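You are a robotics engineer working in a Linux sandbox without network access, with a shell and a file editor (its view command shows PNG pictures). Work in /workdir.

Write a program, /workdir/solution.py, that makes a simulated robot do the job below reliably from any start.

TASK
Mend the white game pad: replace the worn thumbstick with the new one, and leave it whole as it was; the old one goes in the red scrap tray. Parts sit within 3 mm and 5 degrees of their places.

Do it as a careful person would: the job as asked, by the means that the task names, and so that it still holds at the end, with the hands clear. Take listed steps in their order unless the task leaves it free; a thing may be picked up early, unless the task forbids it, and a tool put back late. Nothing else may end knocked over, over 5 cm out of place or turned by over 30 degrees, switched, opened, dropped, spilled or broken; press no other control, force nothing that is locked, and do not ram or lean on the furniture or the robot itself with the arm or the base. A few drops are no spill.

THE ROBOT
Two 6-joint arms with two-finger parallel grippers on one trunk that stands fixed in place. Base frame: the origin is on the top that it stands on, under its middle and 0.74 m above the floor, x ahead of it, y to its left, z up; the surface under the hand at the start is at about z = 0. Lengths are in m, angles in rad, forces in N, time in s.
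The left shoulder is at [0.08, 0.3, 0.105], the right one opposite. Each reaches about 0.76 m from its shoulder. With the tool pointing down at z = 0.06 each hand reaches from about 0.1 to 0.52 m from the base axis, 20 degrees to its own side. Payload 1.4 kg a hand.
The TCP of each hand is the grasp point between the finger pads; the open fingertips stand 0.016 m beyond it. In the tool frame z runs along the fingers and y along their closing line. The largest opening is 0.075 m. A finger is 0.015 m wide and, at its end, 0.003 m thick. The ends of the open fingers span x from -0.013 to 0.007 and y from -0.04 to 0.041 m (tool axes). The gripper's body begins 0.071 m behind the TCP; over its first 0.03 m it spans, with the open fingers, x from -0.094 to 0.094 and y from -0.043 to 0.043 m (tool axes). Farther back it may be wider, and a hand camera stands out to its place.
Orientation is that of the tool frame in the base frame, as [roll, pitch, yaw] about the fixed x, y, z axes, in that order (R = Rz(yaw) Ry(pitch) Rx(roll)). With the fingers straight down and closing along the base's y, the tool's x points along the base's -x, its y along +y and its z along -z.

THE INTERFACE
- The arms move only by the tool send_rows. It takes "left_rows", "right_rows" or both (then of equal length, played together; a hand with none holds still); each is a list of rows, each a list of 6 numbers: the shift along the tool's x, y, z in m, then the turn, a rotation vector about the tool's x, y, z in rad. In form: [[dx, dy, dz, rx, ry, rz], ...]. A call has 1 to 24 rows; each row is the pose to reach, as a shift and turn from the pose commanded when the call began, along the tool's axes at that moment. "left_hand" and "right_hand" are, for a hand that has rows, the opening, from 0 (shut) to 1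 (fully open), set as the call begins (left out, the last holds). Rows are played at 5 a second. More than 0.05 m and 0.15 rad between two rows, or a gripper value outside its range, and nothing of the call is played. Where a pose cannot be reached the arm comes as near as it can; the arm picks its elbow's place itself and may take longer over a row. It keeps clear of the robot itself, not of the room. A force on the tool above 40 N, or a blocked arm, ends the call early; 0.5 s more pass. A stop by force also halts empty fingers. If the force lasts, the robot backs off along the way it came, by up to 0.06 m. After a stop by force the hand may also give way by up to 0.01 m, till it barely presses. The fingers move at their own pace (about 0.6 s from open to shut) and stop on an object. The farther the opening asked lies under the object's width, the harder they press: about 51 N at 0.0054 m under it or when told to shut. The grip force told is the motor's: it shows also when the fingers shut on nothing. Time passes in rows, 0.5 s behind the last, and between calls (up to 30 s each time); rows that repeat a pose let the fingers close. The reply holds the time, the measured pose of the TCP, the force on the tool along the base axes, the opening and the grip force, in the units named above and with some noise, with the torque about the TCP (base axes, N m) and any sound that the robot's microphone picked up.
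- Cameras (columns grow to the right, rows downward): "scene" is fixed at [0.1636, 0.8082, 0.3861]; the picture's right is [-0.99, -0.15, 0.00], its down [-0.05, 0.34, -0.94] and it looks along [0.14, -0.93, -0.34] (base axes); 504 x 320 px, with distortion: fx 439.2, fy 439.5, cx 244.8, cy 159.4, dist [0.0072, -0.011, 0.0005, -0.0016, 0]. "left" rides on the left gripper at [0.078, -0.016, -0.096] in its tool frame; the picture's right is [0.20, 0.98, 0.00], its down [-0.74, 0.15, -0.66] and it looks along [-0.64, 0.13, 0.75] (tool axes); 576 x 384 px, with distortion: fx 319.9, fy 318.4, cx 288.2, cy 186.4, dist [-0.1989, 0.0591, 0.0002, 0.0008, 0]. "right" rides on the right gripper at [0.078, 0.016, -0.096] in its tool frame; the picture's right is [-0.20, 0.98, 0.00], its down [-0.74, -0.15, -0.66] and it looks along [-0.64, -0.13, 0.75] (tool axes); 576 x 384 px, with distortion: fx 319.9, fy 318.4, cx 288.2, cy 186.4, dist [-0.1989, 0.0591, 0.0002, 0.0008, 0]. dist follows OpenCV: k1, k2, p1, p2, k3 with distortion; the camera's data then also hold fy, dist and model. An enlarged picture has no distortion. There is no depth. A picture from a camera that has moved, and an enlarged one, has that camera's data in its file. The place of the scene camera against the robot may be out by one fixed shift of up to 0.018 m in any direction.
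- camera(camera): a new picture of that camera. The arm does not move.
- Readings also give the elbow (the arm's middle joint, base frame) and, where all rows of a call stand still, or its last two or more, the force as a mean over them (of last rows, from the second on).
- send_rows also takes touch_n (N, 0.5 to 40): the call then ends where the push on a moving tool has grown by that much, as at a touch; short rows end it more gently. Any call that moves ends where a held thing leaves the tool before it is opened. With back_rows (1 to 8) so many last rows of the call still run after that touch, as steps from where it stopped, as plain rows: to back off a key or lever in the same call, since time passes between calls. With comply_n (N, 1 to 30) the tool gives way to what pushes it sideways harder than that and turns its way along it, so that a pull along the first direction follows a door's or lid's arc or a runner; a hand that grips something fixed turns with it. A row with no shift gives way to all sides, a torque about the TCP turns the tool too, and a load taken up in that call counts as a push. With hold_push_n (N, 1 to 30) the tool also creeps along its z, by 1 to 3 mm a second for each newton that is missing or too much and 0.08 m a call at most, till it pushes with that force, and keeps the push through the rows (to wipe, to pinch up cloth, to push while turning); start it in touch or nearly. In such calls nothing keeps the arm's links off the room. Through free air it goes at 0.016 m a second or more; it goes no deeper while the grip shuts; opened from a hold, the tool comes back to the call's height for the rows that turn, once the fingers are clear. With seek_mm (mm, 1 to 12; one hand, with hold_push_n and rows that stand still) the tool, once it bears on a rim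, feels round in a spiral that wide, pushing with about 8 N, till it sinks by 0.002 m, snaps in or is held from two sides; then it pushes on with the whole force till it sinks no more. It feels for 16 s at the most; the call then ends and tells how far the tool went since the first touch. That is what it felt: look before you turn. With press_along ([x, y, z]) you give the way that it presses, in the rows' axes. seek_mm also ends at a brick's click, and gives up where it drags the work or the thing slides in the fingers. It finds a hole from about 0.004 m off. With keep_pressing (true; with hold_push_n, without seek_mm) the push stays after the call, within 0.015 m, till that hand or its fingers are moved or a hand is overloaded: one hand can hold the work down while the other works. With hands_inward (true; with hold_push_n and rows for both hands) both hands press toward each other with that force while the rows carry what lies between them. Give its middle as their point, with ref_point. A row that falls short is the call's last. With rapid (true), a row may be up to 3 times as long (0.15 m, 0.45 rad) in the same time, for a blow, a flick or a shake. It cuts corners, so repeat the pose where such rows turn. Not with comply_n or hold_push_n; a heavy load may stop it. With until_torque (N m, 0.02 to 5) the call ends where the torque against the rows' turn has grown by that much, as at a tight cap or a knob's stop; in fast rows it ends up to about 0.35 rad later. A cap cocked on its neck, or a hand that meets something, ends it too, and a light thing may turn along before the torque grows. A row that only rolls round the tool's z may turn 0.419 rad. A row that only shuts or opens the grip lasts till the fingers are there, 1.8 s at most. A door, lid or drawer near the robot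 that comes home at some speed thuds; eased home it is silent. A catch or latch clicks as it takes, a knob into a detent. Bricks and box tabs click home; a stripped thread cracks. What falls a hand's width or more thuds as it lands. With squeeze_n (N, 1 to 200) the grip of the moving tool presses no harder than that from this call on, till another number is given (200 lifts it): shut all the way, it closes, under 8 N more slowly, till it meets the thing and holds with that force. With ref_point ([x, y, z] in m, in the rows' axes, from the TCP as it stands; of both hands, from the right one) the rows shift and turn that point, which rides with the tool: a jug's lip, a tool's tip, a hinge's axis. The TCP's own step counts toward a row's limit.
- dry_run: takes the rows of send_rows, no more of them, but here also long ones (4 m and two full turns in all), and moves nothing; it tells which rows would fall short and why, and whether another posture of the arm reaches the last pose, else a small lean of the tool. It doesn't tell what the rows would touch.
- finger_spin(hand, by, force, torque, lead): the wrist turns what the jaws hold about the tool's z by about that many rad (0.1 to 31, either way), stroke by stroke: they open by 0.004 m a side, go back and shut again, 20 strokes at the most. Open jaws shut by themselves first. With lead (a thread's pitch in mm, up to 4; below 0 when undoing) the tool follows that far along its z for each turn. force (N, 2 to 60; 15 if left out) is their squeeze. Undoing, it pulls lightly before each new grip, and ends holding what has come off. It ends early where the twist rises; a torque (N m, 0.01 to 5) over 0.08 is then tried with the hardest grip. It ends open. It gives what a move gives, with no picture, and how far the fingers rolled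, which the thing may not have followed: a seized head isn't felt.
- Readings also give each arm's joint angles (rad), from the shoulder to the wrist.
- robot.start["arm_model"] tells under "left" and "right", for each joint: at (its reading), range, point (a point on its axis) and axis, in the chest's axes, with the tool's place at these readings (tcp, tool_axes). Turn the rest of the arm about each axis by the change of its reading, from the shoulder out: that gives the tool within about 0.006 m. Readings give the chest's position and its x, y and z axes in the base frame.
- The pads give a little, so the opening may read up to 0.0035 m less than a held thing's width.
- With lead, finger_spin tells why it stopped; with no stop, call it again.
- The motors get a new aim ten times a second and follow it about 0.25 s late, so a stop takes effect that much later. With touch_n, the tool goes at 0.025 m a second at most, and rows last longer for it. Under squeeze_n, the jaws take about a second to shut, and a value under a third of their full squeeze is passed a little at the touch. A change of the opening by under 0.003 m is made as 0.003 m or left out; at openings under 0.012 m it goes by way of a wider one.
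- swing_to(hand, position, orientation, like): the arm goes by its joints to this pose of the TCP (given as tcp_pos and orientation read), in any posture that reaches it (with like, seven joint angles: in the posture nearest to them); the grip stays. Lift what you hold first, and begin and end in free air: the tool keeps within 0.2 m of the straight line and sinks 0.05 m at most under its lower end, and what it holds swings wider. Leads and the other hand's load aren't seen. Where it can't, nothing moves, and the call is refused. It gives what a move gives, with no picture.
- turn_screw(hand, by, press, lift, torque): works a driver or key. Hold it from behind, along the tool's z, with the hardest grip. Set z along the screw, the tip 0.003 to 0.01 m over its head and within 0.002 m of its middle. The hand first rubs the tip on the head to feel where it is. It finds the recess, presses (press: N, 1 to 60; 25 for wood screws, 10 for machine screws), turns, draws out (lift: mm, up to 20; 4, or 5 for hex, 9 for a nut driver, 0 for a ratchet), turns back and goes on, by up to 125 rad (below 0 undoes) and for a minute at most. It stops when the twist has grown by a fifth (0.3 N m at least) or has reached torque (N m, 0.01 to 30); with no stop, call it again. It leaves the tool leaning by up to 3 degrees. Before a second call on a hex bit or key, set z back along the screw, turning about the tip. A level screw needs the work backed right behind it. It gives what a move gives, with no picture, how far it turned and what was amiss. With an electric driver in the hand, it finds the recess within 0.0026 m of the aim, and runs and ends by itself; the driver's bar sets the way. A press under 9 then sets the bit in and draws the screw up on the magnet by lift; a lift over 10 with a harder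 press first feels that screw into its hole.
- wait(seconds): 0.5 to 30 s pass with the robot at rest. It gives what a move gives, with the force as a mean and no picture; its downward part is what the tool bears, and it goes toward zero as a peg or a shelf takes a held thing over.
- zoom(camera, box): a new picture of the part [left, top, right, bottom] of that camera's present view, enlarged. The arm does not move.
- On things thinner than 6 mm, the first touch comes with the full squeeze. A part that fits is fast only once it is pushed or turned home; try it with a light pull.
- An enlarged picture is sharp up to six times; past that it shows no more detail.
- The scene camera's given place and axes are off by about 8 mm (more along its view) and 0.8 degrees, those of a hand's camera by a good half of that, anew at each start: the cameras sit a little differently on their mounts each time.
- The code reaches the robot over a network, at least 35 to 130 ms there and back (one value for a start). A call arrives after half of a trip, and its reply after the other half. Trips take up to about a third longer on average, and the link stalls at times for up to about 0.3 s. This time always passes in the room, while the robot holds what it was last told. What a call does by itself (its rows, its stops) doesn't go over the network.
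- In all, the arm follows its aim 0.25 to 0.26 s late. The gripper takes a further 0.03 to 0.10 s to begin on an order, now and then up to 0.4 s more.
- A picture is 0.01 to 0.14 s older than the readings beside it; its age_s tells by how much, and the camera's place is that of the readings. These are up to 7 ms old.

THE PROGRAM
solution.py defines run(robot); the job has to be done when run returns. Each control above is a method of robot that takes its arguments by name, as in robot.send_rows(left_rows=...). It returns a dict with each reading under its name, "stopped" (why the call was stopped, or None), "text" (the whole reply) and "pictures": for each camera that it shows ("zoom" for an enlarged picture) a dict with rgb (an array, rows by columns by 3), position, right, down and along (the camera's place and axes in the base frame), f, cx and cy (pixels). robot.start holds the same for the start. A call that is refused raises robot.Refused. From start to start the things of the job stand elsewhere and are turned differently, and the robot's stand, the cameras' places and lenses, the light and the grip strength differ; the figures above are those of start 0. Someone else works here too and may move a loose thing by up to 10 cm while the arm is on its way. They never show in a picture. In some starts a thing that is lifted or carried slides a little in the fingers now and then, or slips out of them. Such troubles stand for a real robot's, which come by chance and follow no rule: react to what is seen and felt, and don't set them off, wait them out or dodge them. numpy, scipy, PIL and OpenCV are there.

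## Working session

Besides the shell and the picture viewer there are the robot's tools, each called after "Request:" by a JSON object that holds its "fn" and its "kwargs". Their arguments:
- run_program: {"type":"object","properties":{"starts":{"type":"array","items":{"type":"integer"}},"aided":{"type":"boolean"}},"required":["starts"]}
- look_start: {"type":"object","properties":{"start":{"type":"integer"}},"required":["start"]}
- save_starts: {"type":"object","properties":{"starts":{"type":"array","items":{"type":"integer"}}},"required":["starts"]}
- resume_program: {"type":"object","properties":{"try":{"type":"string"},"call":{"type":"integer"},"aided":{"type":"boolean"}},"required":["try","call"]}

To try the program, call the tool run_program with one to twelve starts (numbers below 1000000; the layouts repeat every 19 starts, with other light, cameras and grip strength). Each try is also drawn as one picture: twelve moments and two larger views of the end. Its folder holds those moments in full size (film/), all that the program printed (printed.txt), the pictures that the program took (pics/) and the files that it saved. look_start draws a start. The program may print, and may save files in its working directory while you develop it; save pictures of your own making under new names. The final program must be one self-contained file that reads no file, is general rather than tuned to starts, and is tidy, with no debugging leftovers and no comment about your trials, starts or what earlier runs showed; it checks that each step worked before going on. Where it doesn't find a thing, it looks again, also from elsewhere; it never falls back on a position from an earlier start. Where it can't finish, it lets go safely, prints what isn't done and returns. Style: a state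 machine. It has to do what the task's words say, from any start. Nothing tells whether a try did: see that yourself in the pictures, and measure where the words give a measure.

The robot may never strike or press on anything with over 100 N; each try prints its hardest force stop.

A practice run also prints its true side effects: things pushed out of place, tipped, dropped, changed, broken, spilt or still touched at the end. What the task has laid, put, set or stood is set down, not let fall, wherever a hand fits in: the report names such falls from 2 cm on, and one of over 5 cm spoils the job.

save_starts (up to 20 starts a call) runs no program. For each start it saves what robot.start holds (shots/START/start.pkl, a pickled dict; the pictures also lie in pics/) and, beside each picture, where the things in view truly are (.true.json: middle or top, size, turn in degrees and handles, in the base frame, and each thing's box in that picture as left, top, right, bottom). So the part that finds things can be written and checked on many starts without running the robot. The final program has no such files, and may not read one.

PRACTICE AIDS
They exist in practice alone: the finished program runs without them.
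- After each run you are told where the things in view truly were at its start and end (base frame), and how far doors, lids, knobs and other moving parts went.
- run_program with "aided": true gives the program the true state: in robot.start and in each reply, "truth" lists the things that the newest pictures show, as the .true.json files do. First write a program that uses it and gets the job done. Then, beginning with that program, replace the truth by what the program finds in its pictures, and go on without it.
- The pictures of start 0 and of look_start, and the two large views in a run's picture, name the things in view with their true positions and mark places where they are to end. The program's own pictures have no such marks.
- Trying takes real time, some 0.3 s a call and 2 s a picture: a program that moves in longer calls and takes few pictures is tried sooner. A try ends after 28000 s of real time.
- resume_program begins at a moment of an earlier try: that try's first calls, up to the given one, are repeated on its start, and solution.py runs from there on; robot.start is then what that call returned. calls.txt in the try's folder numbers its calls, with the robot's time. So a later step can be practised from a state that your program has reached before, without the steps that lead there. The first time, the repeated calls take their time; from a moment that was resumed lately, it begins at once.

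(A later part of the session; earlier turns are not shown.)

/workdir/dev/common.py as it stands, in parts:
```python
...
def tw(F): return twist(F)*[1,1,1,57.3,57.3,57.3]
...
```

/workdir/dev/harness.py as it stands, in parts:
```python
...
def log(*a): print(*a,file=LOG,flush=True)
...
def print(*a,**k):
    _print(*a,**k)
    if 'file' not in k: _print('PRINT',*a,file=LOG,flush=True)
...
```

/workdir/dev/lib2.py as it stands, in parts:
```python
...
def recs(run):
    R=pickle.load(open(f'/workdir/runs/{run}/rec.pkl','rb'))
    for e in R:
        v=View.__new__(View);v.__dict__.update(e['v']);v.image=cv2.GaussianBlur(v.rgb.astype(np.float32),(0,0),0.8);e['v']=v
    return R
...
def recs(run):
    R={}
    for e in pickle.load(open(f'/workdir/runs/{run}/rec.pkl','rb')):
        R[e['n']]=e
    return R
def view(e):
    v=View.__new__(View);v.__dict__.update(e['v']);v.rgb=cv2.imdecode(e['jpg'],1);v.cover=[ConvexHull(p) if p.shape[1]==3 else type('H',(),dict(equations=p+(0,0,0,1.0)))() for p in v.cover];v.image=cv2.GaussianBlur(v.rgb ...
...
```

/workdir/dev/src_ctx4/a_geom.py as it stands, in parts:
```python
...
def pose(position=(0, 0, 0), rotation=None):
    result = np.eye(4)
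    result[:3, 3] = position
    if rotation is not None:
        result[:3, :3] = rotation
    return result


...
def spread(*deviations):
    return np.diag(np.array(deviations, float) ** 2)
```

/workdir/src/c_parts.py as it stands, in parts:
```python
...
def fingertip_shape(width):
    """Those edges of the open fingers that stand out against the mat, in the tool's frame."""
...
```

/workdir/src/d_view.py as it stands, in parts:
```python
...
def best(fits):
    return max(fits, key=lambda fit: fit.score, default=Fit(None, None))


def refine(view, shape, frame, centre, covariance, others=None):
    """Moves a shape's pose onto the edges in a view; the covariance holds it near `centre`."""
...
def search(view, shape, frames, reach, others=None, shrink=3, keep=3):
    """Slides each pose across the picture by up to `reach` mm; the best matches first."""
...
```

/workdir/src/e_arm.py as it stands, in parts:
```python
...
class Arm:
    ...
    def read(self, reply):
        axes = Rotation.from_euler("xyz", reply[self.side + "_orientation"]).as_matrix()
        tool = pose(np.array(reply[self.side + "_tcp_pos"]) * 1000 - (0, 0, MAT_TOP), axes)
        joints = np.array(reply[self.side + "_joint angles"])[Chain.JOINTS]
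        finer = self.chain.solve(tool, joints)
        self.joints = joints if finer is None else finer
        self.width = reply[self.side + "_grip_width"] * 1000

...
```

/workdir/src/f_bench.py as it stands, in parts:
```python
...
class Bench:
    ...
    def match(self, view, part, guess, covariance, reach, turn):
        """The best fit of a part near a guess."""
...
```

```bash
cd /workdir && cat src/d_view.py dev/harness.py dev/common.py
```

```text
# --------------------------------------------------------------------------
# Pictures, and fitting edge models to them.
# --------------------------------------------------------------------------
# How the colour changes from outside to inside of an edge, by look (R, G, B).
CONTRASTS = np.array([(0, 0, 0), (-.33, -.34, -.33), (.33, .34, .33), (-.9, .7, .6), (.6, .5, -1.),
                      (-1., -.2, .7), (.9, -.45, -.75), (-.5, .1, -.5), (.7, -.8, -.5)])


class View:
    """An enlarged (so undistorted) picture with its camera's pose in some frame."""

    def __init__(self, picture, camera, cover=()):
        self.rgb = picture["rgb"]
        self.image = cv2.GaussianBlur(self.rgb.astype(np.float32), (0, 0), 0.8)
        self.focal = float(picture["f"])
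        self.centre = np.array([picture["cx"], picture["cy"]], float) - 0.5
        self.size = np.array(self.rgb.shape[1::-1])
        self.camera = camera
        self.cover = cover  # convex bodies in front, in the camera's frame

    def project(self, local):
        return local[..., :2] / np.maximum(local[..., 2:], 1.0) * self.focal + self.centre

    def pixels(self, points):
        return self.project(apply(inv(self.camera), points))

    def rays(self, pixels):
        pixels = np.asarray(pixels, float)
        local = np.concatenate([(pixels - self.centre) / self.focal, np.ones_like(pixels[..., :1])], -1)
        return unit(local @ self.camera[:3, :3].T)

    def on_level(self, pixels, z):
        rays = self.rays(pixels)
        return self.camera[:3, 3] + rays * (z - self.camera[2, 3]) / np.minimum(rays[..., 2:], -1e-3)

    def spans(self, local, margin):
        """Which points (camera frame) lie in the picture."""
        pixels = self.project(local)
        return ((pixels > margin) & (pixels < self.size - 1 - margin)).all(1) & (local[:, 2] > 20)

    def shows(self, local):
        """Which points (camera frame) lie in the picture and not behind the fingers."""
        seen = self.spans(local, 4)
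        for planes in (body.equations - (0, 0, 0, 1.0) for body in self.cover):
            slope = local @ planes[:, :3].T
            limit = -planes[:, 3] / np.where(np.abs(slope) < 1e-9, 1e-9, slope)
            enter = np.where(slope < 0, limit, 0).max(1)
            leave = np.where(slope >= 0, limit, 1).min(1).clip(None, 1)
            seen &= enter >= leave
        return seen

    def sample(self, pixels, image=None):
        pixels = np.ascontiguousarray(pixels, np.float32)
        return cv2.remap(self.image if image is None else image, pixels, None, cv2.INTER_LINEAR,
                         borderMode=cv2.BORDER_REPLICATE)


class Trace:
    """The contour of a shape as one view should show it."""

    def __init__(self, view, shape, frame, others=None):
        self.view = view
        eye = view.camera[:3, 3]
        index, looks = shape.contour(apply(inv(frame), eye))
        points = shape.edges[index, :3]
        keep = view.shows(apply(inv(view.camera) @ frame, points))
        if others is not None:
            keep &= ~others.hides(apply(frame, points), eye)
        self.index, self.looks = index[keep], looks[keep]
        self.share = shape.edges[self.index, 15].sum() / max(shape.edges[index, 15].sum(), 1e-6)
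        self.edges = shape.edges[self.index]
        into = inv(view.camera) @ frame
        points = self.edges[:, :3]
        self.local = apply(into, points)
        self.pixels = self.view.project(self.local)
        along = self.view.project(apply(into, points + 0.1 * self.edges[:, 3:6])) - self.pixels
        out = self.view.project(apply(into, points + 0.1 * self.edges[:, 12:15])) - self.pixels
        normals = unit(along[:, ::-1] * (1, -1))
        self.normals = normals * np.where(np.sum(normals * out, 1) < 0, -1, 1)[:, None]
        self.lengths = np.minimum(np.linalg.norm(along, axis=1) * 10 * self.edges[:, 15], 12)

    def jacobian(self, frame):
        """Change of each piece's place along its normal with a twist in the shape's frame."""
        depth = self.local[:, 2:]
        gradient = np.c_[self.normals, -np.sum(self.normals * self.local[:, :2] / depth, 1)]
        gradient = (gradient * self.view.focal / depth) @ (inv(self.view.camera) @ frame)[:3, :3]
        return np.c_[gradient, np.cross(self.edges[:, :3], gradient)]

    def responses(self, reach):
        """Edge strength across each piece, raw and as a share of the brightness there."""
        steps = np.arange(-reach - 2, reach + 3)
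        across = self.pixels[:, None] + self.normals[:, None] * steps[:, None]
        side = self.normals[:, None, ::-1] * (1.3, -1.3)
        colours = sum(self.view.sample(across + k * side) for k in (-1, 0, 1)) / 3
        change = (colours[:, :-2] - colours[:, 2:]) / 2
        raw = np.where((self.looks == ANY)[:, None], np.sqrt(np.mean(change ** 2, 2)),
                       np.einsum("nkc,nc->nk", change, CONTRASTS[self.looks]))
        shaded = np.isin(self.looks, (ORANGE, BLUE))  # in deep shade these are just dark
        raw[shaded] = np.maximum(raw[shaded], 0.5 * change[shaded] @ CONTRASTS[DARK])
        return raw, raw / (colours[:, 1:-1].mean(2) + 45)

    def measure(self, reach):
        """Offset of the likeliest edge from each piece, and how clear that edge is (0 to 1)."""
        raw, share = self.responses(reach)
        before, middle, after = raw[:, :-2], raw[:, 1:-1], raw[:, 2:]
        steps = np.arange(-reach, reach + 1)
        clear = np.tanh(np.maximum(share[:, 1:-1] - 0.006, 0) / 0.06)
        clear *= (middle >= before) & (middle > after)
        best = np.argmax(clear * np.exp(-0.7 * (steps / reach) ** 2), 1)
        pick = np.arange(len(best)), best
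        bend = np.minimum(before[pick] - 2 * middle[pick] + after[pick], -1e-6)
        fine = np.clip((before[pick] - after[pick]) / (2 * bend), -0.5, 0.5)
        return steps[best] + fine, clear[pick]


class Fit:
    """A fitted pose, its covariance, how much of its contour shows, and how well the picture bears that out."""

    def __init__(self, frame, covariance, share=0.0, score=0.0):
        self.frame, self.covariance, self.share, self.score = frame, covariance, share, score


def best(fits):
    return max(fits, key=lambda fit: fit.score, default=Fit(None, None))


def refine(view, shape, frame, centre, covariance, others=None):
    """Moves a shape's pose onto the edges in a view; the covariance holds it near `centre`."""
    prior = np.linalg.inv(covariance)
    for reach in (10, 7, 5, 3, 3, 2):
        trace = Trace(view, shape, frame, others)
        if len(trace.index) < 12:
            return Fit(frame, covariance)
        offsets, clear = trace.measure(reach)
        slopes, lengths = trace.jacobian(frame), trace.lengths
        drift, step = twist(inv(centre) @ frame), np.zeros(6)
        for scale in (0.6, 0.45, 0.3, 0.3):
            error = (offsets - slopes @ step) / (scale * reach)
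            weight = clear * lengths / 12 / (1 + error ** 2) ** 2 / max(0.3 * reach, 1.2) ** 2
            normal = slopes.T @ (slopes * weight[:, None]) + prior
            step = np.linalg.solve(normal, slopes.T @ (offsets * weight) - prior @ drift)
        frame = frame @ from_twist(step)
    support = np.minimum(clear * 2, 1) * np.exp(-((offsets - slopes @ step) / 1.3) ** 2)
    return Fit(frame, np.linalg.inv(normal), trace.share, support @ lengths / lengths.sum())


def edge_maps(view, shrink):
    """Coarse edge strength along x and y for every look."""
    small = cv2.resize(view.image, None, fx=1 / shrink, fy=1 / shrink, interpolation=cv2.INTER_AREA)
    small = cv2.GaussianBlur(small, (0, 0), 0.7)
    level = small.mean(2, keepdims=True) + 45
    slopes = [cv2.Sobel(small, cv2.CV_32F, *order, scale=-1 / 8) / level for order in ((1, 0), (0, 1))]
    contrasts = np.vstack([CONTRASTS[LIGHT], CONTRASTS[1:]]).astype(np.float32)
    maps = np.stack([s @ contrasts.T for s in slopes], -1)
    strength = np.linalg.norm(maps, axis=-1, keepdims=True) + 1e-6
    free = np.ones(small.shape[:2], np.uint8)
    for body in view.cover:
        cv2.fillConvexPoly(free, cv2.convexHull(np.int32(view.project(body.points) / shrink)), 0)
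    return maps / strength * np.tanh(np.maximum(strength - 0.008, 0) / 0.08) * free[..., None, None]


def search(view, shape, frames, reach, others=None, shrink=3, keep=3):
    """Slides each pose across the picture by up to `reach` mm; the best matches first."""
    border = 70
    maps = np.pad(edge_maps(view, shrink), ((border, border + 1), (border, border + 1), (0, 0), (0, 0)))
    maps = np.ascontiguousarray(maps.transpose(2, 3, 0, 1))
    shape, found = shape.thinned(1600), []
    for frame in frames:
        trace = Trace(view, shape, frame, others)
        if len(trace.index) < 12:
            continue
        pick = np.unique(np.linspace(0, len(trace.index) - 1, 130).astype(int))
        depth = np.median(trace.local[:, 2])
        span = int(np.clip(reach * view.focal / depth / shrink, 1, border))
        u, v = np.round((trace.pixels[pick] + 0.5) / shrink - 0.5).astype(int).T + border - span
        looks, normals = trace.looks[pick], trace.normals[pick].astype(np.float32)
        windows = np.lib.stride_tricks.sliding_window_view(maps, (2 * span + 1,) * 2, (2, 3))[looks, :, v, u]
        match = np.einsum("nk,nkij->nij", normals, windows)
        match = np.where((looks == ANY)[:, None, None], 0.7 * match * match, match * np.abs(match.clip(-0.5)))
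        score = match.sum(0) / (len(pick) + 15) * min(trace.share / 0.7, 1)
        v, u = np.unravel_index(np.argmax(score), score.shape)
        slide = np.array([u - span, v - span, 0]) * shrink * depth / view.focal
        found.append((score[v, u], shifted(frame, view.camera[:3, :3] @ slide)))
    return [frame for _, frame in sorted(found, key=lambda item: -item[0])[:keep]]


# ---------------- development harness (not part of the final program) ----------------
import os
PARTS={p.name:p for p in (CROSS,DISC,PLATE,CAP,BRACKET,WORN,SOUND,NEW,PAD,TRAY)}
REC=[];LOG=open('log.txt','w')
def log(*a): print(*a,file=LOG,flush=True)
class Counted:
    def __init__(s,r): s.r=r;s.n=0;s.start=r.start;s.Refused=r.Refused;s.last=r.start;s.truth=r.start.get('truth')
    def __getattr__(s,k):
        f=getattr(s.r,k)
        def g(**kw):
            s.n+=1;r=f(**kw)
            if 'time' in r: s.last=r
            if 'truth' in r: s.truth=r['truth']
            h=[x for x in r['text'].split('\n') if x.startswith('heard') or 'reach' in x]
            if h or r.get('stopped'): log('     call',s.n,k,h,r.get('stopped'))
            return r
        return g
class Pk(pickle.Pickler):
    def persistent_id(s,o):
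        if isinstance(o,Part): return ('part',o.name)
        if isinstance(o,Arm): return ('arm',o.side)
class Up(pickle.Unpickler):
    def persistent_load(s,i): return PARTS[i[1]] if i[0]=='part' else getattr(s.m,i[1])
def save(m,state):
    n=m.left.robot.n
    arms={a.side:{k:(v.__dict__ if k=='chain' else v) for k,v in a.__dict__.items() if k not in('robot','listener')} for a in (m.left,m.right)}
    with open('ck.pkl','ab') as f: Pk(f).dump((n,state,arms,m.__dict__))
def load(robot,run,call):
    m=Mender.__new__(Mender);m.left=Arm.__new__(Arm);m.right=Arm.__new__(Arm);m.left.side='left';m.right.side='right';got=None
    f=open(f'/workdir/runs/{run}/ck.pkl','rb')
    while got is None:
        u=Up(f);u.m=m;c=u.load()
        if c[0]==call: got=c
    n,state,arms,d=got;m.__dict__.update(d);robot.n=n
    for a in (m.left,m.right):
        a.__dict__.update(arms[a.side]);a.robot=robot;a.listener=m.listen;a.chain=Chain.__new__(Chain);a.chain.__dict__.update(arms[a.side]['chain'])
    return m,state
def wrap_(cls,name,after=None,before=None):
    f=getattr(cls,name)
    def g(s,*a,**k):
        if before: before(s,*a,**k)
        r=f(s,*a,**k)
        if after: after(s,r,*a,**k)
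        return r
    setattr(cls,name,g)
T0=time.time()
for _n in [n for n in dir(Mender) if n.startswith('state_')]:
    def _b(s,_n=_n):
        save(s,_n[6:]);log('[%d] %s'%(s.left.robot.n,_n[6:].upper()),(s.part.name,s.goal) if s.steps else '','t=%.0f real=%.0f'%(s.left.robot.last['time'],time.time()-T0))
    wrap_(Mender,_n,before=_b)
def _pic(s,v,*a,**k):
    v.rec=dict(n=s.robot.n,side=s.side,jpg=cv2.imencode('.jpg',v.rgb,[1,97])[1],v={k:([b.points for b in x] if k=='cover' else x) for k,x in v.__dict__.items() if k not in('rgb','image')},tool=s.tool,mount=s.mount,width=s.width,fits=[],truth=s.robot.truth)
    REC.append(v.rec)
wrap_(Arm,'picture',_pic)
def _match(s,fit,view,part,guess,*a):
    view.rec['fits'].append(dict(part=part.name,frame=fit.frame,guess=guess,score=fit.score,fitted=[p.name for p in s.fitted],carried=s.carried and s.carried.name,in_hand=s.in_hand,places={p.name:f for p,f in s.places.items()},seats={p.name:f for p,f in s.seats.items()}))
    log('   #%d'%view.rec['n'],view.rec['side'][0],part.name.split()[-1],'%.2f'%fit.score,'len %d'%(100*fit.share),'d',tw(inv(guess)@fit.frame).round(1))
wrap_(Bench,'match',_match)
wrap_(Arm,'calibrate',lambda s,f:log('   calib #%d'%s.robot.n,s.side,'%.2f'%f.score,tw(f.frame).round(1)))
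def _go(s,r,*t,**k):
    d=s.tool[:3,3]-t[-1][:3,3]
    GO.append((s.robot.n,s.side,d,t[-1][:3,3],s.sag,s.friction))
    if np.abs(d).max()>6: log('   go',s.side,d.round(1))
GO=[];PL=[]
wrap_(Arm,'go',_go)
wrap_(Arm,'follow',lambda s,r,path,*a:PL.append((s.robot.n,s.side,len(path),r,s.aim,s.joints,path[-1]-s.links)))
def _cg(s,r): log('   INHAND',s.carried.name.split()[-1],'%.2f'%LASTFIT[0].score,tw(inv(s._ih)@s.in_hand).round(1))
wrap_(Bench,'check_grip',_cg,lambda s:setattr(s,'_ih',s.in_hand))
LASTFIT=[None];_refine=refine
def refine(*a,**k):
    LASTFIT[0]=_refine(*a,**k);return LASTFIT[0]
def _F(s): return np.array(s.robot.last[s.side+'_contact_force'])
wrap_(Arm,'land',lambda s,r,links,*a,**k:log('   land',tw(inv(s.chain.forward(links))@s.tool).round(1),'lead',((s.sag-np.sign(RUN_UP)*s.friction)*1000).round()))
wrap_(Arm,'dip',lambda s,r,d:log('   dip',round(d,1),'z %.1f'%s.tool[2,3],_F(s)),lambda s,d:log('   from z %.1f'%s.tool[2,3]))
wrap_(Arm,'strain',lambda s,r,l,f:log('   strain',s.side,np.round(f[-1],1),tw(inv(s.chain.forward(l))@s.tool).round(1),_F(s)))
wrap_(Arm,'grip',lambda s,r,*a:log('   grip',a,'w %.1f'%s.width))
wrap_(Mender,'measure',lambda s,r:log('   MEASURE',tw(r).round(1)))
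wrap_(Bench,'off_seat',lambda s,r,arm,p:log('   OFF',p.name,None if r is None else tw(r).round(1)))
wrap_(Mender,'state_plan',lambda s,r:r in('find','steady') and log('   way',s.arm.side,fl(s.place_of(s.part)).round(),'->',fl(s.target).round(),s.last_leg))
_print=print
def print(*a,**k):
    _print(*a,**k)
    if 'file' not in k: _print('PRINT',*a,file=LOG,flush=True)
def run(robot):
    robot=Counted(robot)
    try:
        if 'main' in globals(): main(robot)
        elif 'RESUME' in globals():
            m,state=load(robot,*RESUME);m.run(state)
        else: Mender(robot).run()
    finally: pickle.dump(REC,open('rec.pkl','wb'));pickle.dump((GO,PL),open('go.pkl','wb'))
import pickle,time
np.set_printoptions(precision=2,suppress=True,linewidth=200)
COL=[(255,0,255),(255,0,0),(0,255,0),(255,128,0),(0,0,255),(255,255,0),(0,255,255),(255,255,255),(0,255,255)]
def draw(view,items,k=1):
    im=cv2.resize(view.rgb,None,fx=k,fy=k,interpolation=cv2.INTER_CUBIC)
    for it in items:
        t=Trace(view,*it)
        for p,l in zip(t.pixels,t.looks): cv2.circle(im,tuple(int(x) for x in np.round(((p+0.5)*k-0.5)*16)),int(8*k) if k>1 else 10,COL[l],-1,cv2.LINE_AA,4)
    return im
def grid(ims,out,cols=3):
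    h=max(i.shape[0] for i in ims);w=max(i.shape[1] for i in ims)
    W=np.zeros((h*((len(ims)+cols-1)//cols),w*min(cols,len(ims)),3),np.uint8)
    for i,m in enumerate(ims): W[h*(i//cols):h*(i//cols)+m.shape[0],w*(i%cols):w*(i%cols)+m.shape[1]]=m
    cv2.imwrite(out,W[...,::-1])
def truth(r,name):
    t=r['truth']
    if isinstance(t,dict): t=t['things']
    return [x for x in t if x['name']==name and 'centre' in x]
def tw(F): return twist(F)*[1,1,1,57.3,57.3,57.3]
def fl(F): return np.r_[F[:3,3],yaw_of(F)/DEG,tilt_of(F)/DEG]
```

```bash
cd /workdir && cp -r src dev/src_ctx5 && python3 dev/lg.py 042_start34 30 130 | cut -c1-260 | head -70; cat dev/rec2.py dev/lg.py
```

```text
042_start34
[39] direction cross aside: g52 <PRINT Trouble in state 'grasp': the fingers have not shut on the direction cross> RECOVER58 <OFF direction cross [0.1 0.1 -0.4 -0.4 0.7 -0.3]> landx3
[68] direction cross aside: g81 <call 87 send_rows [] stopped in row 1 (left hand): the held thing left the tool; the commanded pose is now the measured one> <PRINT Trouble in state 'grasp': the fingers have not shut on the direction cross> RECOVER88 <OFF dire
[102] direction cross aside: g114 <call 118 send_rows [] stopped in row 1 (left hand): the held thing left the tool; the commanded pose is now the measured one> <PRINT Trouble in state 'grasp': the fingers have not shut on the direction cross> RECOVER119 landx
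# usage: rec2.py cols scale run:call[r] ...
exec(open('/workdir/dev/lib2.py').read())
cols=int(sys.argv[1]);k=float(sys.argv[2]);ims=[];C={}
for a in sys.argv[3:]:
    run,a=a.split(':');run=[os.path.basename(p) for p in glob.glob(f'/workdir/runs/{run.replace("_","_start")}')][0]
    if run not in C: C[run]=recs(run)
    R=C[run];n=int(a.rstrip('r'));n=min(R,key=lambda x:abs(x-n));e=R[n];v=view(e);it=[];t=''
    for f in e['fits'][:0 if a[-1]=='r' else None]:
        b=bench(e,f);p=PARTS[f['part']];it.append((b.shape_of(p),f['frame'],b.in_the_way(p)));t+=' %s %.2f'%(p.name.split()[-1],f['score'])
    m=draw(v,it,k).copy();cv2.putText(m,f"{run[9:]}:{n}{t}",(4,16),0,0.55,(255,0,0),2);ims.append(m)
grid(ims,'/workdir/dev/m.png',cols)
# usage: lg.py RUN [from [to]] : condensed log;  -v = full
import sys,re,glob
v='-v' in sys.argv;a=[x for x in sys.argv[1:] if x!='-v']
run=sorted(glob.glob(f'/workdir/runs/{a[0]}*/log.txt'))
lo=int(a[1]) if len(a)>1 else 0;hi=int(a[2]) if len(a)>2 else 10**9
for f in run:
    print(f.split('/')[-2]);n=0;out='';cnt={}
    def flush():
        global out,cnt
        if out: print(out,' '.join(f'{k}x{c}' for k,c in cnt.items()))
        out='';cnt={}
    for l in open(f):
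        l=re.sub(r'\s+',' ',l.strip()).replace('[ ','[').replace(' ]',']')
        m=re.match(r'\[(\d+)\] (\w+) (?:\(\'(.*?)\', \'(.*?)\'\))?',l) or None
        k=re.match(r'#(\d+)',l)
        if m: n=int(m[1])
        elif k: n=int(k[1])
        if not lo<=n<=hi: continue
        if v: print(re.sub(r" \('.*?'\)| real=\d+",'',l) if m and m[2]!='PLAN' else l);continue
        if m:
            if m[2]=='PLAN': flush();out=f'[{n}] {m[3]} {m[4]}:'
            elif m[2] in('FIT','PRESS','RECOVER','GRASP','CARRY'): out+=f' {m[2][0].lower() if m[2]!="RECOVER" else "RECOVER"}{n}'
        elif k:
            sc=float(re.search(r' (-?\d\.\d\d) len',l)[1])
            if sc<0.55: out+=f' (#{n} {l.split()[2]} {sc})'
        elif l.startswith('land'): cnt['land']=cnt.get('land',0)+1
        elif l.startswith('PRINT Trouble') or l.startswith('PRINT Not') or l.startswith('OFF') or l.startswith('call') and 'pop' not in l: out+=' <'+l[:140]+'>'
    flush()
```

View /workdir/runs/042_start34/film.png

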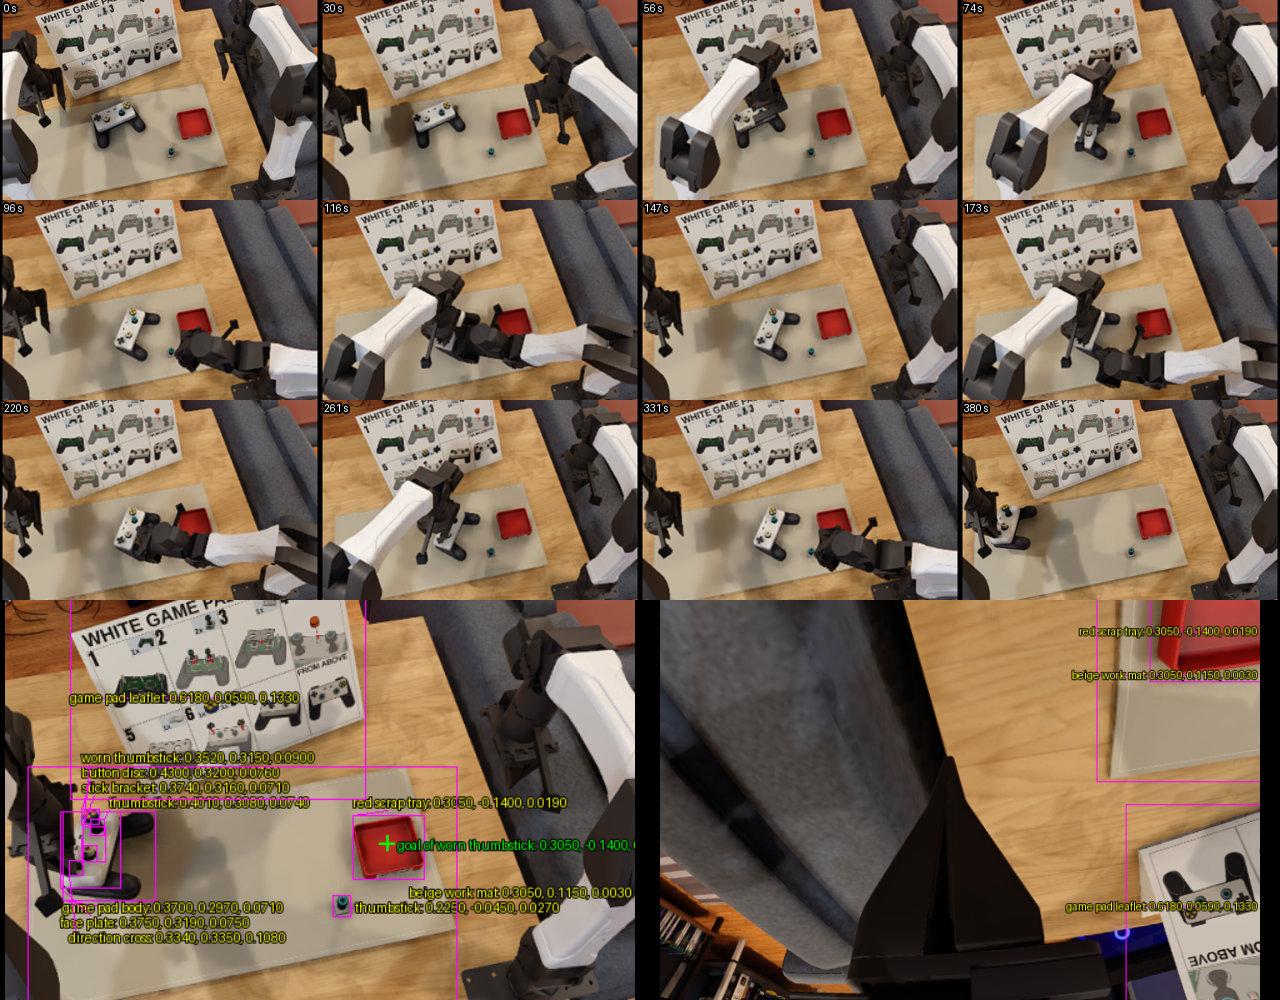

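```bash
cd /workdir && python3 dev/lg.py 042_start34 44 125 -v | cut -c1-200 | grep -v '^#' | head -70; grep -n "" runs/042_start34/calls.txt | sed -n '55,62p' | cut -c1-300; for s in 33 53 39; do grep -h "grip (0" runs/042_start$s/log.txt | tr -s ' ' | tr '\n' ';'; echo; done
```

```text
042_start34
land [-0.7 2.8 0.6 -0.5 0. -0.1] lead [-11. 23. 18. -25. -19. -16.]
from z 51.2
dip 4.0 z 51.7 [-0.7 0. 5.]
strain right -10 [0.2 1.4 1.7 -0.1 -0.3 0.3] [-3.6 -5.4 9.8]
[50] FIND t=109
[52] GRASP t=113
land [0.6 0. 0.9 0.1 0.1 -0.1] lead [-9. 25. 15. -21. -22. -20.]
land [0.2 -0.3 0.4 -0.1 0.1 0.2] lead [-10. 25. 14. -21. -22. -19.]
grip (0, 45) w 6.8
PRINT Trouble in state 'grasp': the fingers have not shut on the direction cross
[58] RECOVER t=123
strain right 0 [-0.7 -2.4 0.5 0.4 0.3 -0.4] [0.5 1.1 -0.1]
grip (36,) w 35.6
[63] LOCATE t=132
OFF direction cross [0.1 0.1 -0.4 -0.4 0.7 -0.3]
[68] PLAN ('direction cross', 'aside') t=142 real=259
way left [282. 107. 40. -34. 0.] -> [255. 185. 0. -35. 0.] True
[68] STEADY t=142
land [0.1 3.5 1.4 -0.5 0.2 -0.] lead [-11. 21. 18. -25. -20. -18.]
from z 43.4
dip 3.3 z 43.7 [-1.8 -0.6 4.4]
strain right -10 [-0.6 0.1 1.8 0.1 -0.4 0.2] [-1.5 -2.4 10.1]
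[79] FIND t=166
[81] GRASP t=170
land [0.3 0.5 1.6 -0.2 0.1 -0.2] lead [-10. 24. 15. -21. -22. -19.]
land [-0.2 0.8 1.1 -0.2 0.3 0.2] lead [-10. 21. 16. -22. -23. -18.]
call 87 send_rows [] stopped in row 1 (left hand): the held thing left the tool; the commanded pose is now the measured one
grip (0, 45) w 6.8
PRINT Trouble in state 'grasp': the fingers have not shut on the direction cross
[88] RECOVER t=181
strain right 0 [1.3 -0.8 0.6 0.2 0.1 0.1] [0. 0.9 -0.2]
grip (36,) w 35.6
[93] LOCATE t=190
OFF direction cross [0.1 -0. -0.3 -0.7 0.7 -0.1]
[102] PLAN ('direction cross', 'aside') t=204 real=326
way left [283. 107. 40. -34. 0.] -> [255. 185. 0. -35. 0.] True
[102] STEADY t=204
land [0.4 2.6 0.7 -0.4 0.2 0.2] lead [-11. 20. 18. -24. -21. -19.]
from z 51.2
dip 4.0 z 51.0 [-2.1 0.3 3.3]
strain right -10 [-2.8 1.4 0.9 -0.2 -0.5 -0.] [-3.7 -5. 11.2]
[112] FIND t=226
[114] GRASP t=230
land [0.2 -0. 0.3 -0.3 0. -0.1] lead [-11. 22. 17. -23. -23. -18.]
call 118 send_rows [] stopped in row 1 (left hand): the held thing left the tool; the commanded pose is now the measured one
grip (0, 45) w 6.8
PRINT Trouble in state 'grasp': the fingers have not shut on the direction cross
[119] RECOVER t=238
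strain right 0 [-0.7 -1.7 1.7 0.7 0. -0.1] [1. -1.5 -1.1]
grip (36,) w 35.6
[124] LOCATE t=247
55:55 119.2 s send_rows
56:56 119.3 s zoom
57:57 120.3 s send_rows
58:58 123.0 s send_rows
59:59 124.2 s send_rows
60:60 127.3 s send_rows
61:61 128.2 s send_rows
62:62 129.6 s send_rows
 grip (0, 45) w 57.7; grip (0, 45) w 22.1; grip (0, 45) w 22.5; grip (0, 45) w 57.3; grip (0, 45) w 12.0; grip (0, 45) w 43.0; grip (0, 45) w 15.6; grip (0, 45) w 15.6; grip (0, 45) w 15.6; grip (0, 45) w 15.6; grip (0, 45) w 43.0; grip (0, 45) w 12.0; grip (0, 45) w 57.3; grip (0,) w 0.0; grip (0, 45) w 22.1; grip (0,) w 0.0; grip (0, 45) w 22.5; grip (0,) w 0.0; grip (0, 45) w 57.7;
 grip (0, 45) w 57.6; grip (0, 45) w 21.9; grip (0, 45) w 22.6; grip (0, 45) w 57.1; grip (0, 45) w 11.9; grip (0, 45) w 43.0; grip (0, 45) w 15.6; grip (0, 45) w 15.6; grip (0, 45) w 43.0; grip (0, 45) w 11.9; grip (0,) w 0.0; grip (0, 45) w 57.1; grip (0,) w 0.0; grip (0, 45) w 21.9; grip (0,) w 0.0; grip (0, 45) w 22.6; grip (0,) w 0.0; grip (0, 45) w 57.6;
 grip (0, 45) w 57.8; grip (0, 45) w 22.0; grip (0, 45) w 22.6; grip (0, 45) w 57.4; grip (0, 45) w 12.0; grip (0, 45) w 43.1; grip (0, 45) w 15.6; grip (0, 45) w 15.8; grip (0, 45) w 15.6; grip (0, 45) w 42.9; grip (0, 45) w 12.0; grip (0,) w 0.0; grip (0, 45) w 57.4; grip (0,) w 0.0; grip (0, 45) w 22.0; grip (0,) w 0.0; grip (0, 45) w 22.6; grip (0,) w 0.0; grip (0, 45) w 57.8;
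```

```bash
cd /workdir && python3 dev/lg.py 042_start34 0 58 -v | cut -c1-200 | grep -E '^#|calib' | tail -22; python3 dev/lg.py 042_start53 0 12 -v | grep calib; python3 dev/rec2.py 2 1 042_34:56 042_34:116 042_53:56 042_34:56r
```

```text
calib #2 left 0.50 [5.9 3.5 -2.4 -0. 0. 0.]
calib #4 right 0.84 [-0.6 -4. -3.4 -0.1 0. 0.1]
calib #7 left 0.46 [3.9 5.2 1.5 -0. 0. 0.]
#9 l pad 0.75 len 84 d [-0.6 -1.2 4.9 -0.9 -0.2 0.2]
#13 r tray 0.69 len 88 d [2.8 1.8 -0.7 1. -0.6 2.3]
#16 r thumbstick 0.15 len 27 d [-6.1 -8.5 -7.2 0.3 0.9 -3.5]
#17 r thumbstick 0.75 len 48 d [0.7 -1.1 1. 0.2 -0.9 2.9]
#20 l pad 0.76 len 82 d [-2.6 14.2 0.7 -0.3 -0.4 -0.1]
#23 l pad 0.70 len 70 d [-1.6 -2.1 0.8 -0. -0.1 -0.1]
#25 l pad 0.69 len 76 d [0.4 0. 0. 0. -0. -0.]
#39 l pad 0.79 len 84 d [1.3 0.9 -0.1 0.2 0.2 0.2]
#44 r pad 0.65 len 75 d [1.9 5.7 11.3 1.5 -1.1 4.7]
#46 r pad 0.68 len 65 d [-0.7 0.1 -0.1 0.1 -0. -0.2]
#48 r pad 0.63 len 64 d [-0.6 0.2 0.4 0.1 -0. 0.1]
#52 l pad 0.76 len 74 d [-2.6 -2. 0.1 0.2 -0.1 -4.]
#54 l pad 0.77 len 63 d [-0.2 0.1 0.2 -0. -0. 0.1]
#56 l pad 0.76 len 64 d [0.3 0.1 0. 0. 0. 0.]
calib #2 left 0.81 [-1.4 -0.4 4.5 -0.1 0. 0.2]
calib #4 right 0.47 [2.1 4.7 -1.8 -0. 0. 0.1]
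calib #11 right 0.44 [2.1 1.1 -1.6 0.1 0. -0.1]
```

View /workdir/dev/m.png

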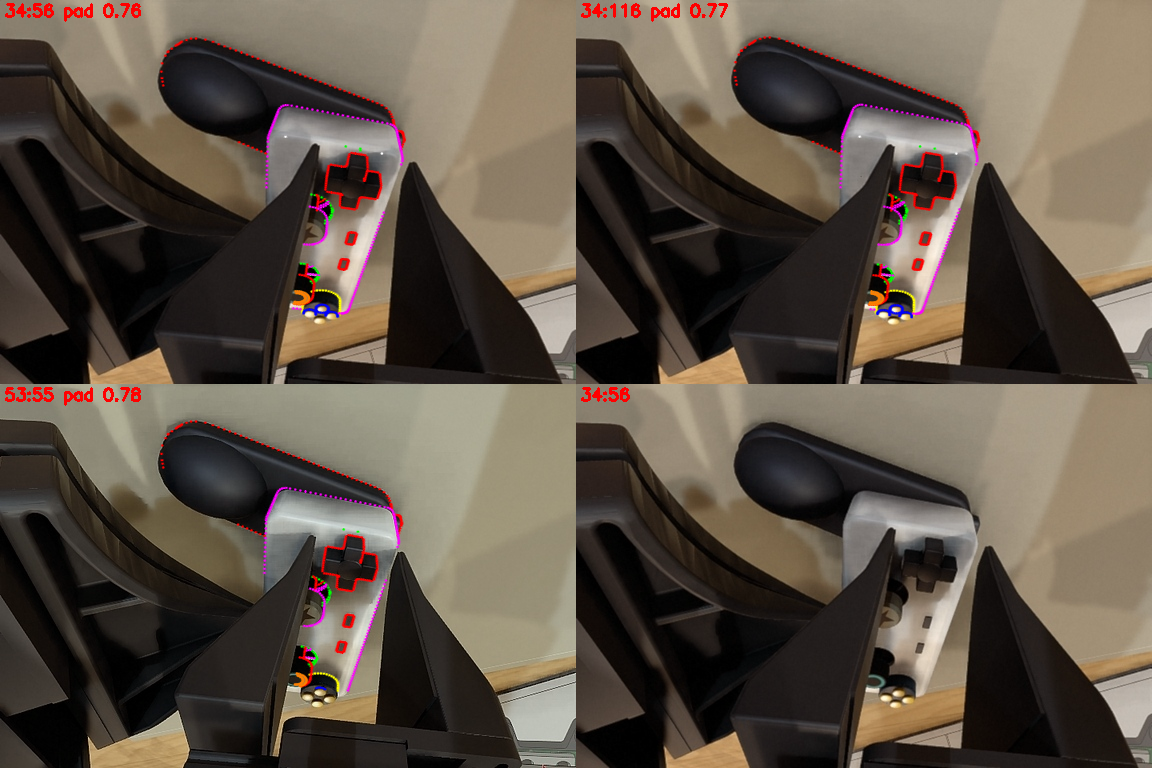

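```bash
cd /workdir && for d in runs/04[012]_start*; do echo -n "$(basename $d): "; grep -h calib $d/log.txt | awk '{printf "%s %s %s; ", $2,$3,$4}' | cut -c1-120; echo; done; python3 dev/rec2.py 2 1 042_34:2 042_34:7 042_53:4 042_53:2; cat dev/lib2.py
```

```text
040_start22: #2 left 0.89; #4 right 0.89; 

040_start24: #2 left 0.89; #4 right 0.81; 

040_start25: #2 left 0.85; #4 right 0.87; 

040_start26: #2 left 0.88; #4 right 0.88; 

040_start27: #2 left 0.87; #4 right 0.89; 

040_start28: #2 left 0.82; #4 right 0.88; 

040_start31: #2 left 0.89; #4 right 0.45; #11 right 0.38; #15 right 0.41; #22 right 0.38; 

040_start32: #2 left 0.83; #4 right 0.81; 

041_start33: #2 left 0.89; #4 right 0.78; 

041_start34: #2 left 0.50; #4 right 0.84; #7 left 0.45; 

041_start35: #2 left 0.88; #4 right 0.71; 

041_start36: #2 left 0.86; #4 right 0.89; 

041_start37: #2 left 0.90; #4 right 0.50; #11 right 0.38; #15 right 0.52; 

041_start38: #2 left 0.83; #4 right 0.76; 

041_start39: #2 left 0.89; #4 right 0.90; 

041_start42: #2 left 0.91; #4 right 0.88; 

041_start47: #2 left 0.85; #4 right 0.84; 

041_start48: #2 left 0.89; #4 right 0.81; 

041_start49: #2 left 0.67; #4 right 0.75; #7 left 0.82; 

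041_start50: #2 left 0.76; #4 right 0.85; 

042_start33: #2 left 0.89; #4 right 0.78; 

042_start34: #2 left 0.50; #4 right 0.84; #7 left 0.46; 

042_start39: #2 left 0.89; #4 right 0.90; 

042_start47: #2 left 0.85; #4 right 0.84; 

042_start48: #2 left 0.89; #4 right 0.81; 

042_start49: #2 left 0.67; #4 right 0.75; #7 left 0.80; 

042_start51: #2 left 0.87; #4 right 0.87; 

042_start52: #2 left 0.89; #4 right 0.79; 

042_start53: #2 left 0.81; #4 right 0.47; #11 right 0.44; #15 right 0.86; 

042_start54: #2 left 0.89; #4 right 0.66; #11 right 0.83; 

042_start55: #2 left 0.83; #4 right 0.91; 

042_start56: #2 left 0.90; #4 right 0.76; 

import pickle,json,sys,time,glob,os
for f in sorted(glob.glob('/workdir/src/[a-z]_*.py'))+['/workdir/dev/common.py']: exec(open(f).read())
def start(n): return pickle.load(open(f'/workdir/shots/{n}/start.pkl','rb'))
def chain(side,n=0):
    s=start(n);return Chain(s['arm_model'][side],s['chest position'])
def recs(run):
    R=pickle.load(open(f'/workdir/runs/{run}/rec.pkl','rb'))
    for e in R:
        v=View.__new__(View);v.__dict__.update(e['v']);v.image=cv2.GaussianBlur(v.rgb.astype(np.float32),(0,0),0.8);e['v']=v
    return R
def ortho(v,F,z,ext=(-100,100,-95,45),k=4,step=10):
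    xs=np.arange(ext[0],ext[1],1/k);ys=np.arange(ext[3],ext[2],-1/k)
    X,Y=np.meshgrid(xs,ys);P=apply(F,np.stack([X,Y,X*0+z],-1))
    im=cv2.remap(v.rgb,v.pixels(P).astype(np.float32),None,cv2.INTER_CUBIC)
    im=(255*(im/255.)**0.6).astype(np.uint8)
    for x in range(int(np.ceil(ext[0]/step))*step,ext[1],step):
        for y in range(int(np.ceil(ext[2]/step))*step,ext[3],step):
            cv2.circle(im,(int((x-ext[0])*k),int((ext[3]-y)*k)),2 if x%50==0 and y%50==0 else 1,(255,0,0),-1)
    return im
def bundle(P,free,items,reaches=(8,8,5,5,3,3,2,2),psig=1.5,verbose=True):
    """items: list of dict(views, build(P)->Shape, frame, others)"""
    P=dict(P);P00=dict(P)
    for reach in reaches:
        cache={}
        def get(b):
            if b not in cache:
                S=b(P);D=[]
                for k in free:
                    for eps in (1e-3,-1e-3):
                        Q=dict(P);Q[k]+=eps;S2=b(Q)
                        if len(S2.edges)==len(S.edges): break
                    D.append((S2.edges[:,:3]-S.edges[:,:3])/eps if len(S2.edges)==len(S.edges) else 0*S.edges[:,:3])
                cache[b]=(S,np.array(D))
            return cache[b]
        n=len(free);N=n+6*len(items);blocks=[]
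        for i,it in enumerate(items):
            for v in it['views']:
                S,D=get(getattr(v,'build',None) or it['build'])
                t=Trace(v,S,it['frame'],it.get('others'))
                if len(t.index)<3: continue
                o,c=t.measure(reach);J=t.jacobian(it['frame'])
                A=np.zeros((len(o),N));A[:,n+6*i:n+6*i+6]=J
                A[:,:n]=np.einsum('knc,nc->nk',D[:,t.index],J[:,:3])
                blocks.append((A,o,c*t.lengths/12))
        A=np.vstack([b[0] for b in blocks]);o=np.hstack([b[1] for b in blocks]);c=np.hstack([b[2] for b in blocks])
        x=np.zeros(N);pr=np.r_[np.full(n,1/psig**2),np.hstack([1/np.array(it.get('sigma',[10,10,10,.1,.1,.1]))**2 for it in items])]
        for sc in (0.6,0.45,0.3,0.3):
            w=c/(1+((o-A@x)/(sc*reach))**2)**2/(0.3*reach)**2
            H=A.T@(A*w[:,None])+np.diag(pr);x=np.linalg.solve(H,A.T@(o*w))
        for j,k in enumerate(free): P[k]=max(P[k]+x[j],0.1) if k[-1] in 'f' else P[k]+x[j]
        for i,it in enumerate(items): it['frame']=it['frame']@from_twist(x[n+6*i:n+6*i+6])
    sd=np.sqrt(np.diag(np.linalg.inv(H)))
    if verbose: print(' '.join(f'{k}={P[k]:.2f}({sd[j]:.2f})' for j,k in enumerate(free)),'medres',np.median(np.abs(o-A@x)[c>0.1]))
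    return P
PARTS={p.name:p for p in (CROSS,DISC,PLATE,CAP,BRACKET,WORN,SOUND,NEW,PAD,TRAY)}
def recs(run):
    R={}
    for e in pickle.load(open(f'/workdir/runs/{run}/rec.pkl','rb')):
        R[e['n']]=e
    return R
def view(e):
    v=View.__new__(View);v.__dict__.update(e['v']);v.rgb=cv2.imdecode(e['jpg'],1);v.cover=[ConvexHull(p) if p.shape[1]==3 else type('H',(),dict(equations=p+(0,0,0,1.0)))() for p in v.cover];v.image=cv2.GaussianBlur(v.rgb.astype(np.float32),(0,0),0.8);return v
def bench(e,f):
    b=Bench.__new__(Bench);b.fitted=[PARTS[n] for n in f['fitted']];b.places={PARTS[n]:x for n,x in f['places'].items()};b.seats={PARTS[n]:x for n,x in f['seats'].items()}
    b.carried=PARTS.get(f['carried']);b.in_hand=f['in_hand'];b.holder=type('A',(),dict(tool=e['tool']))();return b
```

View /workdir/dev/m.png

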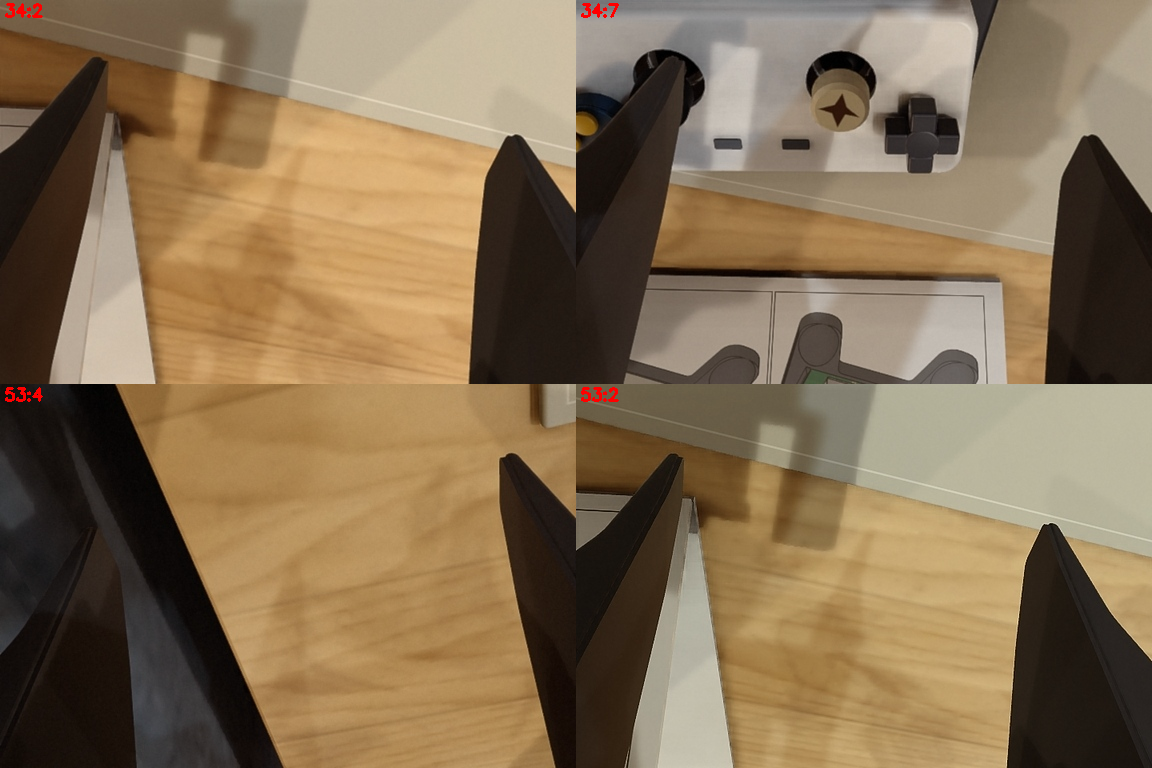

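```bash
cd /workdir && cat > dev/t30.py <<'E'
exec(open('/workdir/dev/lib2.py').read())
import re
from multiprocessing import Pool
def cal(v,mount,mode):
    v.camera,v.cover=mount,()
    shape,cov=fingertip_shape(75),spread(5,5,5,0.006,0.006,0.006)
    if mode==0: starts=search(v,shape,[pose((0,0,z)) for z in (-6,-3,0,3,6)],12,shrink=2)
    else:
        along=mount[:3,2]
        starts=search(v,shape,[pose(along*d) for d in np.arange(-12,12.1,1.5)],14,shrink=2,keep=4)
    return best(refine(v,shape,s,np.eye(4),cov) for s in starts)
def job(run):
    R=recs(run);out=[]
    done=set()
    for l in open(f'/workdir/runs/{run}/log.txt'):
        m=re.match(r'\s+calib #(\d+) (\w+)',l)
        if m:
            e=R[int(m[1])];v=view(e);t=time.time()
            f0=cal(v,e['mount'],0);t=time.time();f1=cal(v,e['mount'],1)
            if f0.score<0.78 or abs(f1.score-f0.score)>0.03: out.append(f"{run} {m[1]} {m[2]} {f0.score:.2f} {tw(f0.frame).round(1)[:3]} -> {f1.score:.2f} {tw(f1.frame).round(1)} {time.time()-t:.1f}s")
    return out
runs=sorted({os.path.basename(p).split('_')[1]:os.path.basename(p) for p in sorted(glob.glob('/workdir/runs/04[012]_start*'))}.values())
for o in Pool(8).map(job,runs):
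    for l in o: print(l)
E
nproc; OMP_NUM_THREADS=1 python3 dev/t30.py
```

```text
2
040_start31 4 right 0.45 [ 1.   4.4 -3.1] -> 0.87 [  4.9   2.9 -10.    0.1  -0.   -0.1] 0.6s
040_start31 11 right 0.38 [-0.4 -1.2 -0.8] -> 0.81 [  4.9   2.9 -10.    0.1   0.   -0.1] 0.6s
040_start31 15 right 0.42 [-2.6 -2.9  3.2] -> 0.81 [  5.    2.9 -10.    0.1   0.   -0.1] 0.6s
040_start31 22 right 0.38 [-0.4 -1.2 -0.8] -> 0.86 [  5.    2.9 -10.    0.1   0.   -0.1] 0.5s
041_start35 4 right 0.70 [-4.1 -0.7  0.7] -> 0.70 [-4.1 -0.7  0.7 -0.1 -0.   0.1] 0.6s
041_start37 4 right 0.51 [-3.1 -2.8  4. ] -> 0.76 [-7.5 -1.5 11.5 -0.   0.   0. ] 0.7s
041_start37 11 right 0.38 [-1.9  2.2  2.6] -> 0.81 [-7.2 -1.6 11.8 -0.1 -0.   0.1] 0.5s
041_start37 15 right 0.53 [-4.2 -2.5  5.9] -> 0.81 [-7.3 -1.6 11.7 -0.2  0.   0.1] 0.5s
041_start38 4 right 0.76 [-5.3  7.5 -1. ] -> 0.76 [-5.3  7.5 -1.  -0.1 -0.   0. ] 0.7s
041_start50 2 left 0.75 [-7.8 -2.4  0.9] -> 0.75 [-7.8 -2.4  0.9  0.  -0.  -0. ] 0.5s
042_start34 2 left 0.50 [ 5.8  3.6 -2.3] -> 0.83 [ 8.1  1.6 -6.5 -0.1  0.   0.1] 0.6s
042_start34 7 left 0.43 [ 4.7  4.5 -0.1] -> 0.73 [ 8.1  1.6 -6.6 -0.   0.   0. ] 0.5s
042_start49 2 left 0.67 [-1.2  0.7  2.5] -> 0.67 [-1.2  0.7  2.5  0.  -0.  -0. ] 0.5s
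042_start49 4 right 0.75 [-6.6 -5.7  0.1] -> 0.75 [-6.6 -5.7  0.1 -0.  -0.   0. ] 0.5s
042_start53 4 right 0.47 [ 2.1  4.7 -1.8] -> 0.87 [ 5.2  3.6 -7.1  0.  -0.  -0. ] 0.3s
042_start53 11 right 0.44 [ 2.1  1.1 -1.6] -> 0.83 [ 5.2  3.5 -7.1 -0.   0.   0. ] 0.1s
042_start54 4 right 0.66 [ 3.7  2.7 -4.9] -> 0.66 [ 3.7  2.7 -4.9 -0.   0.   0. ] 0.2s
042_start56 4 right 0.76 [ 1.4 -6.5  2.4] -> 0.76 [ 1.4 -6.5  2.4  0.  -0.   0. ] 0.2s
```

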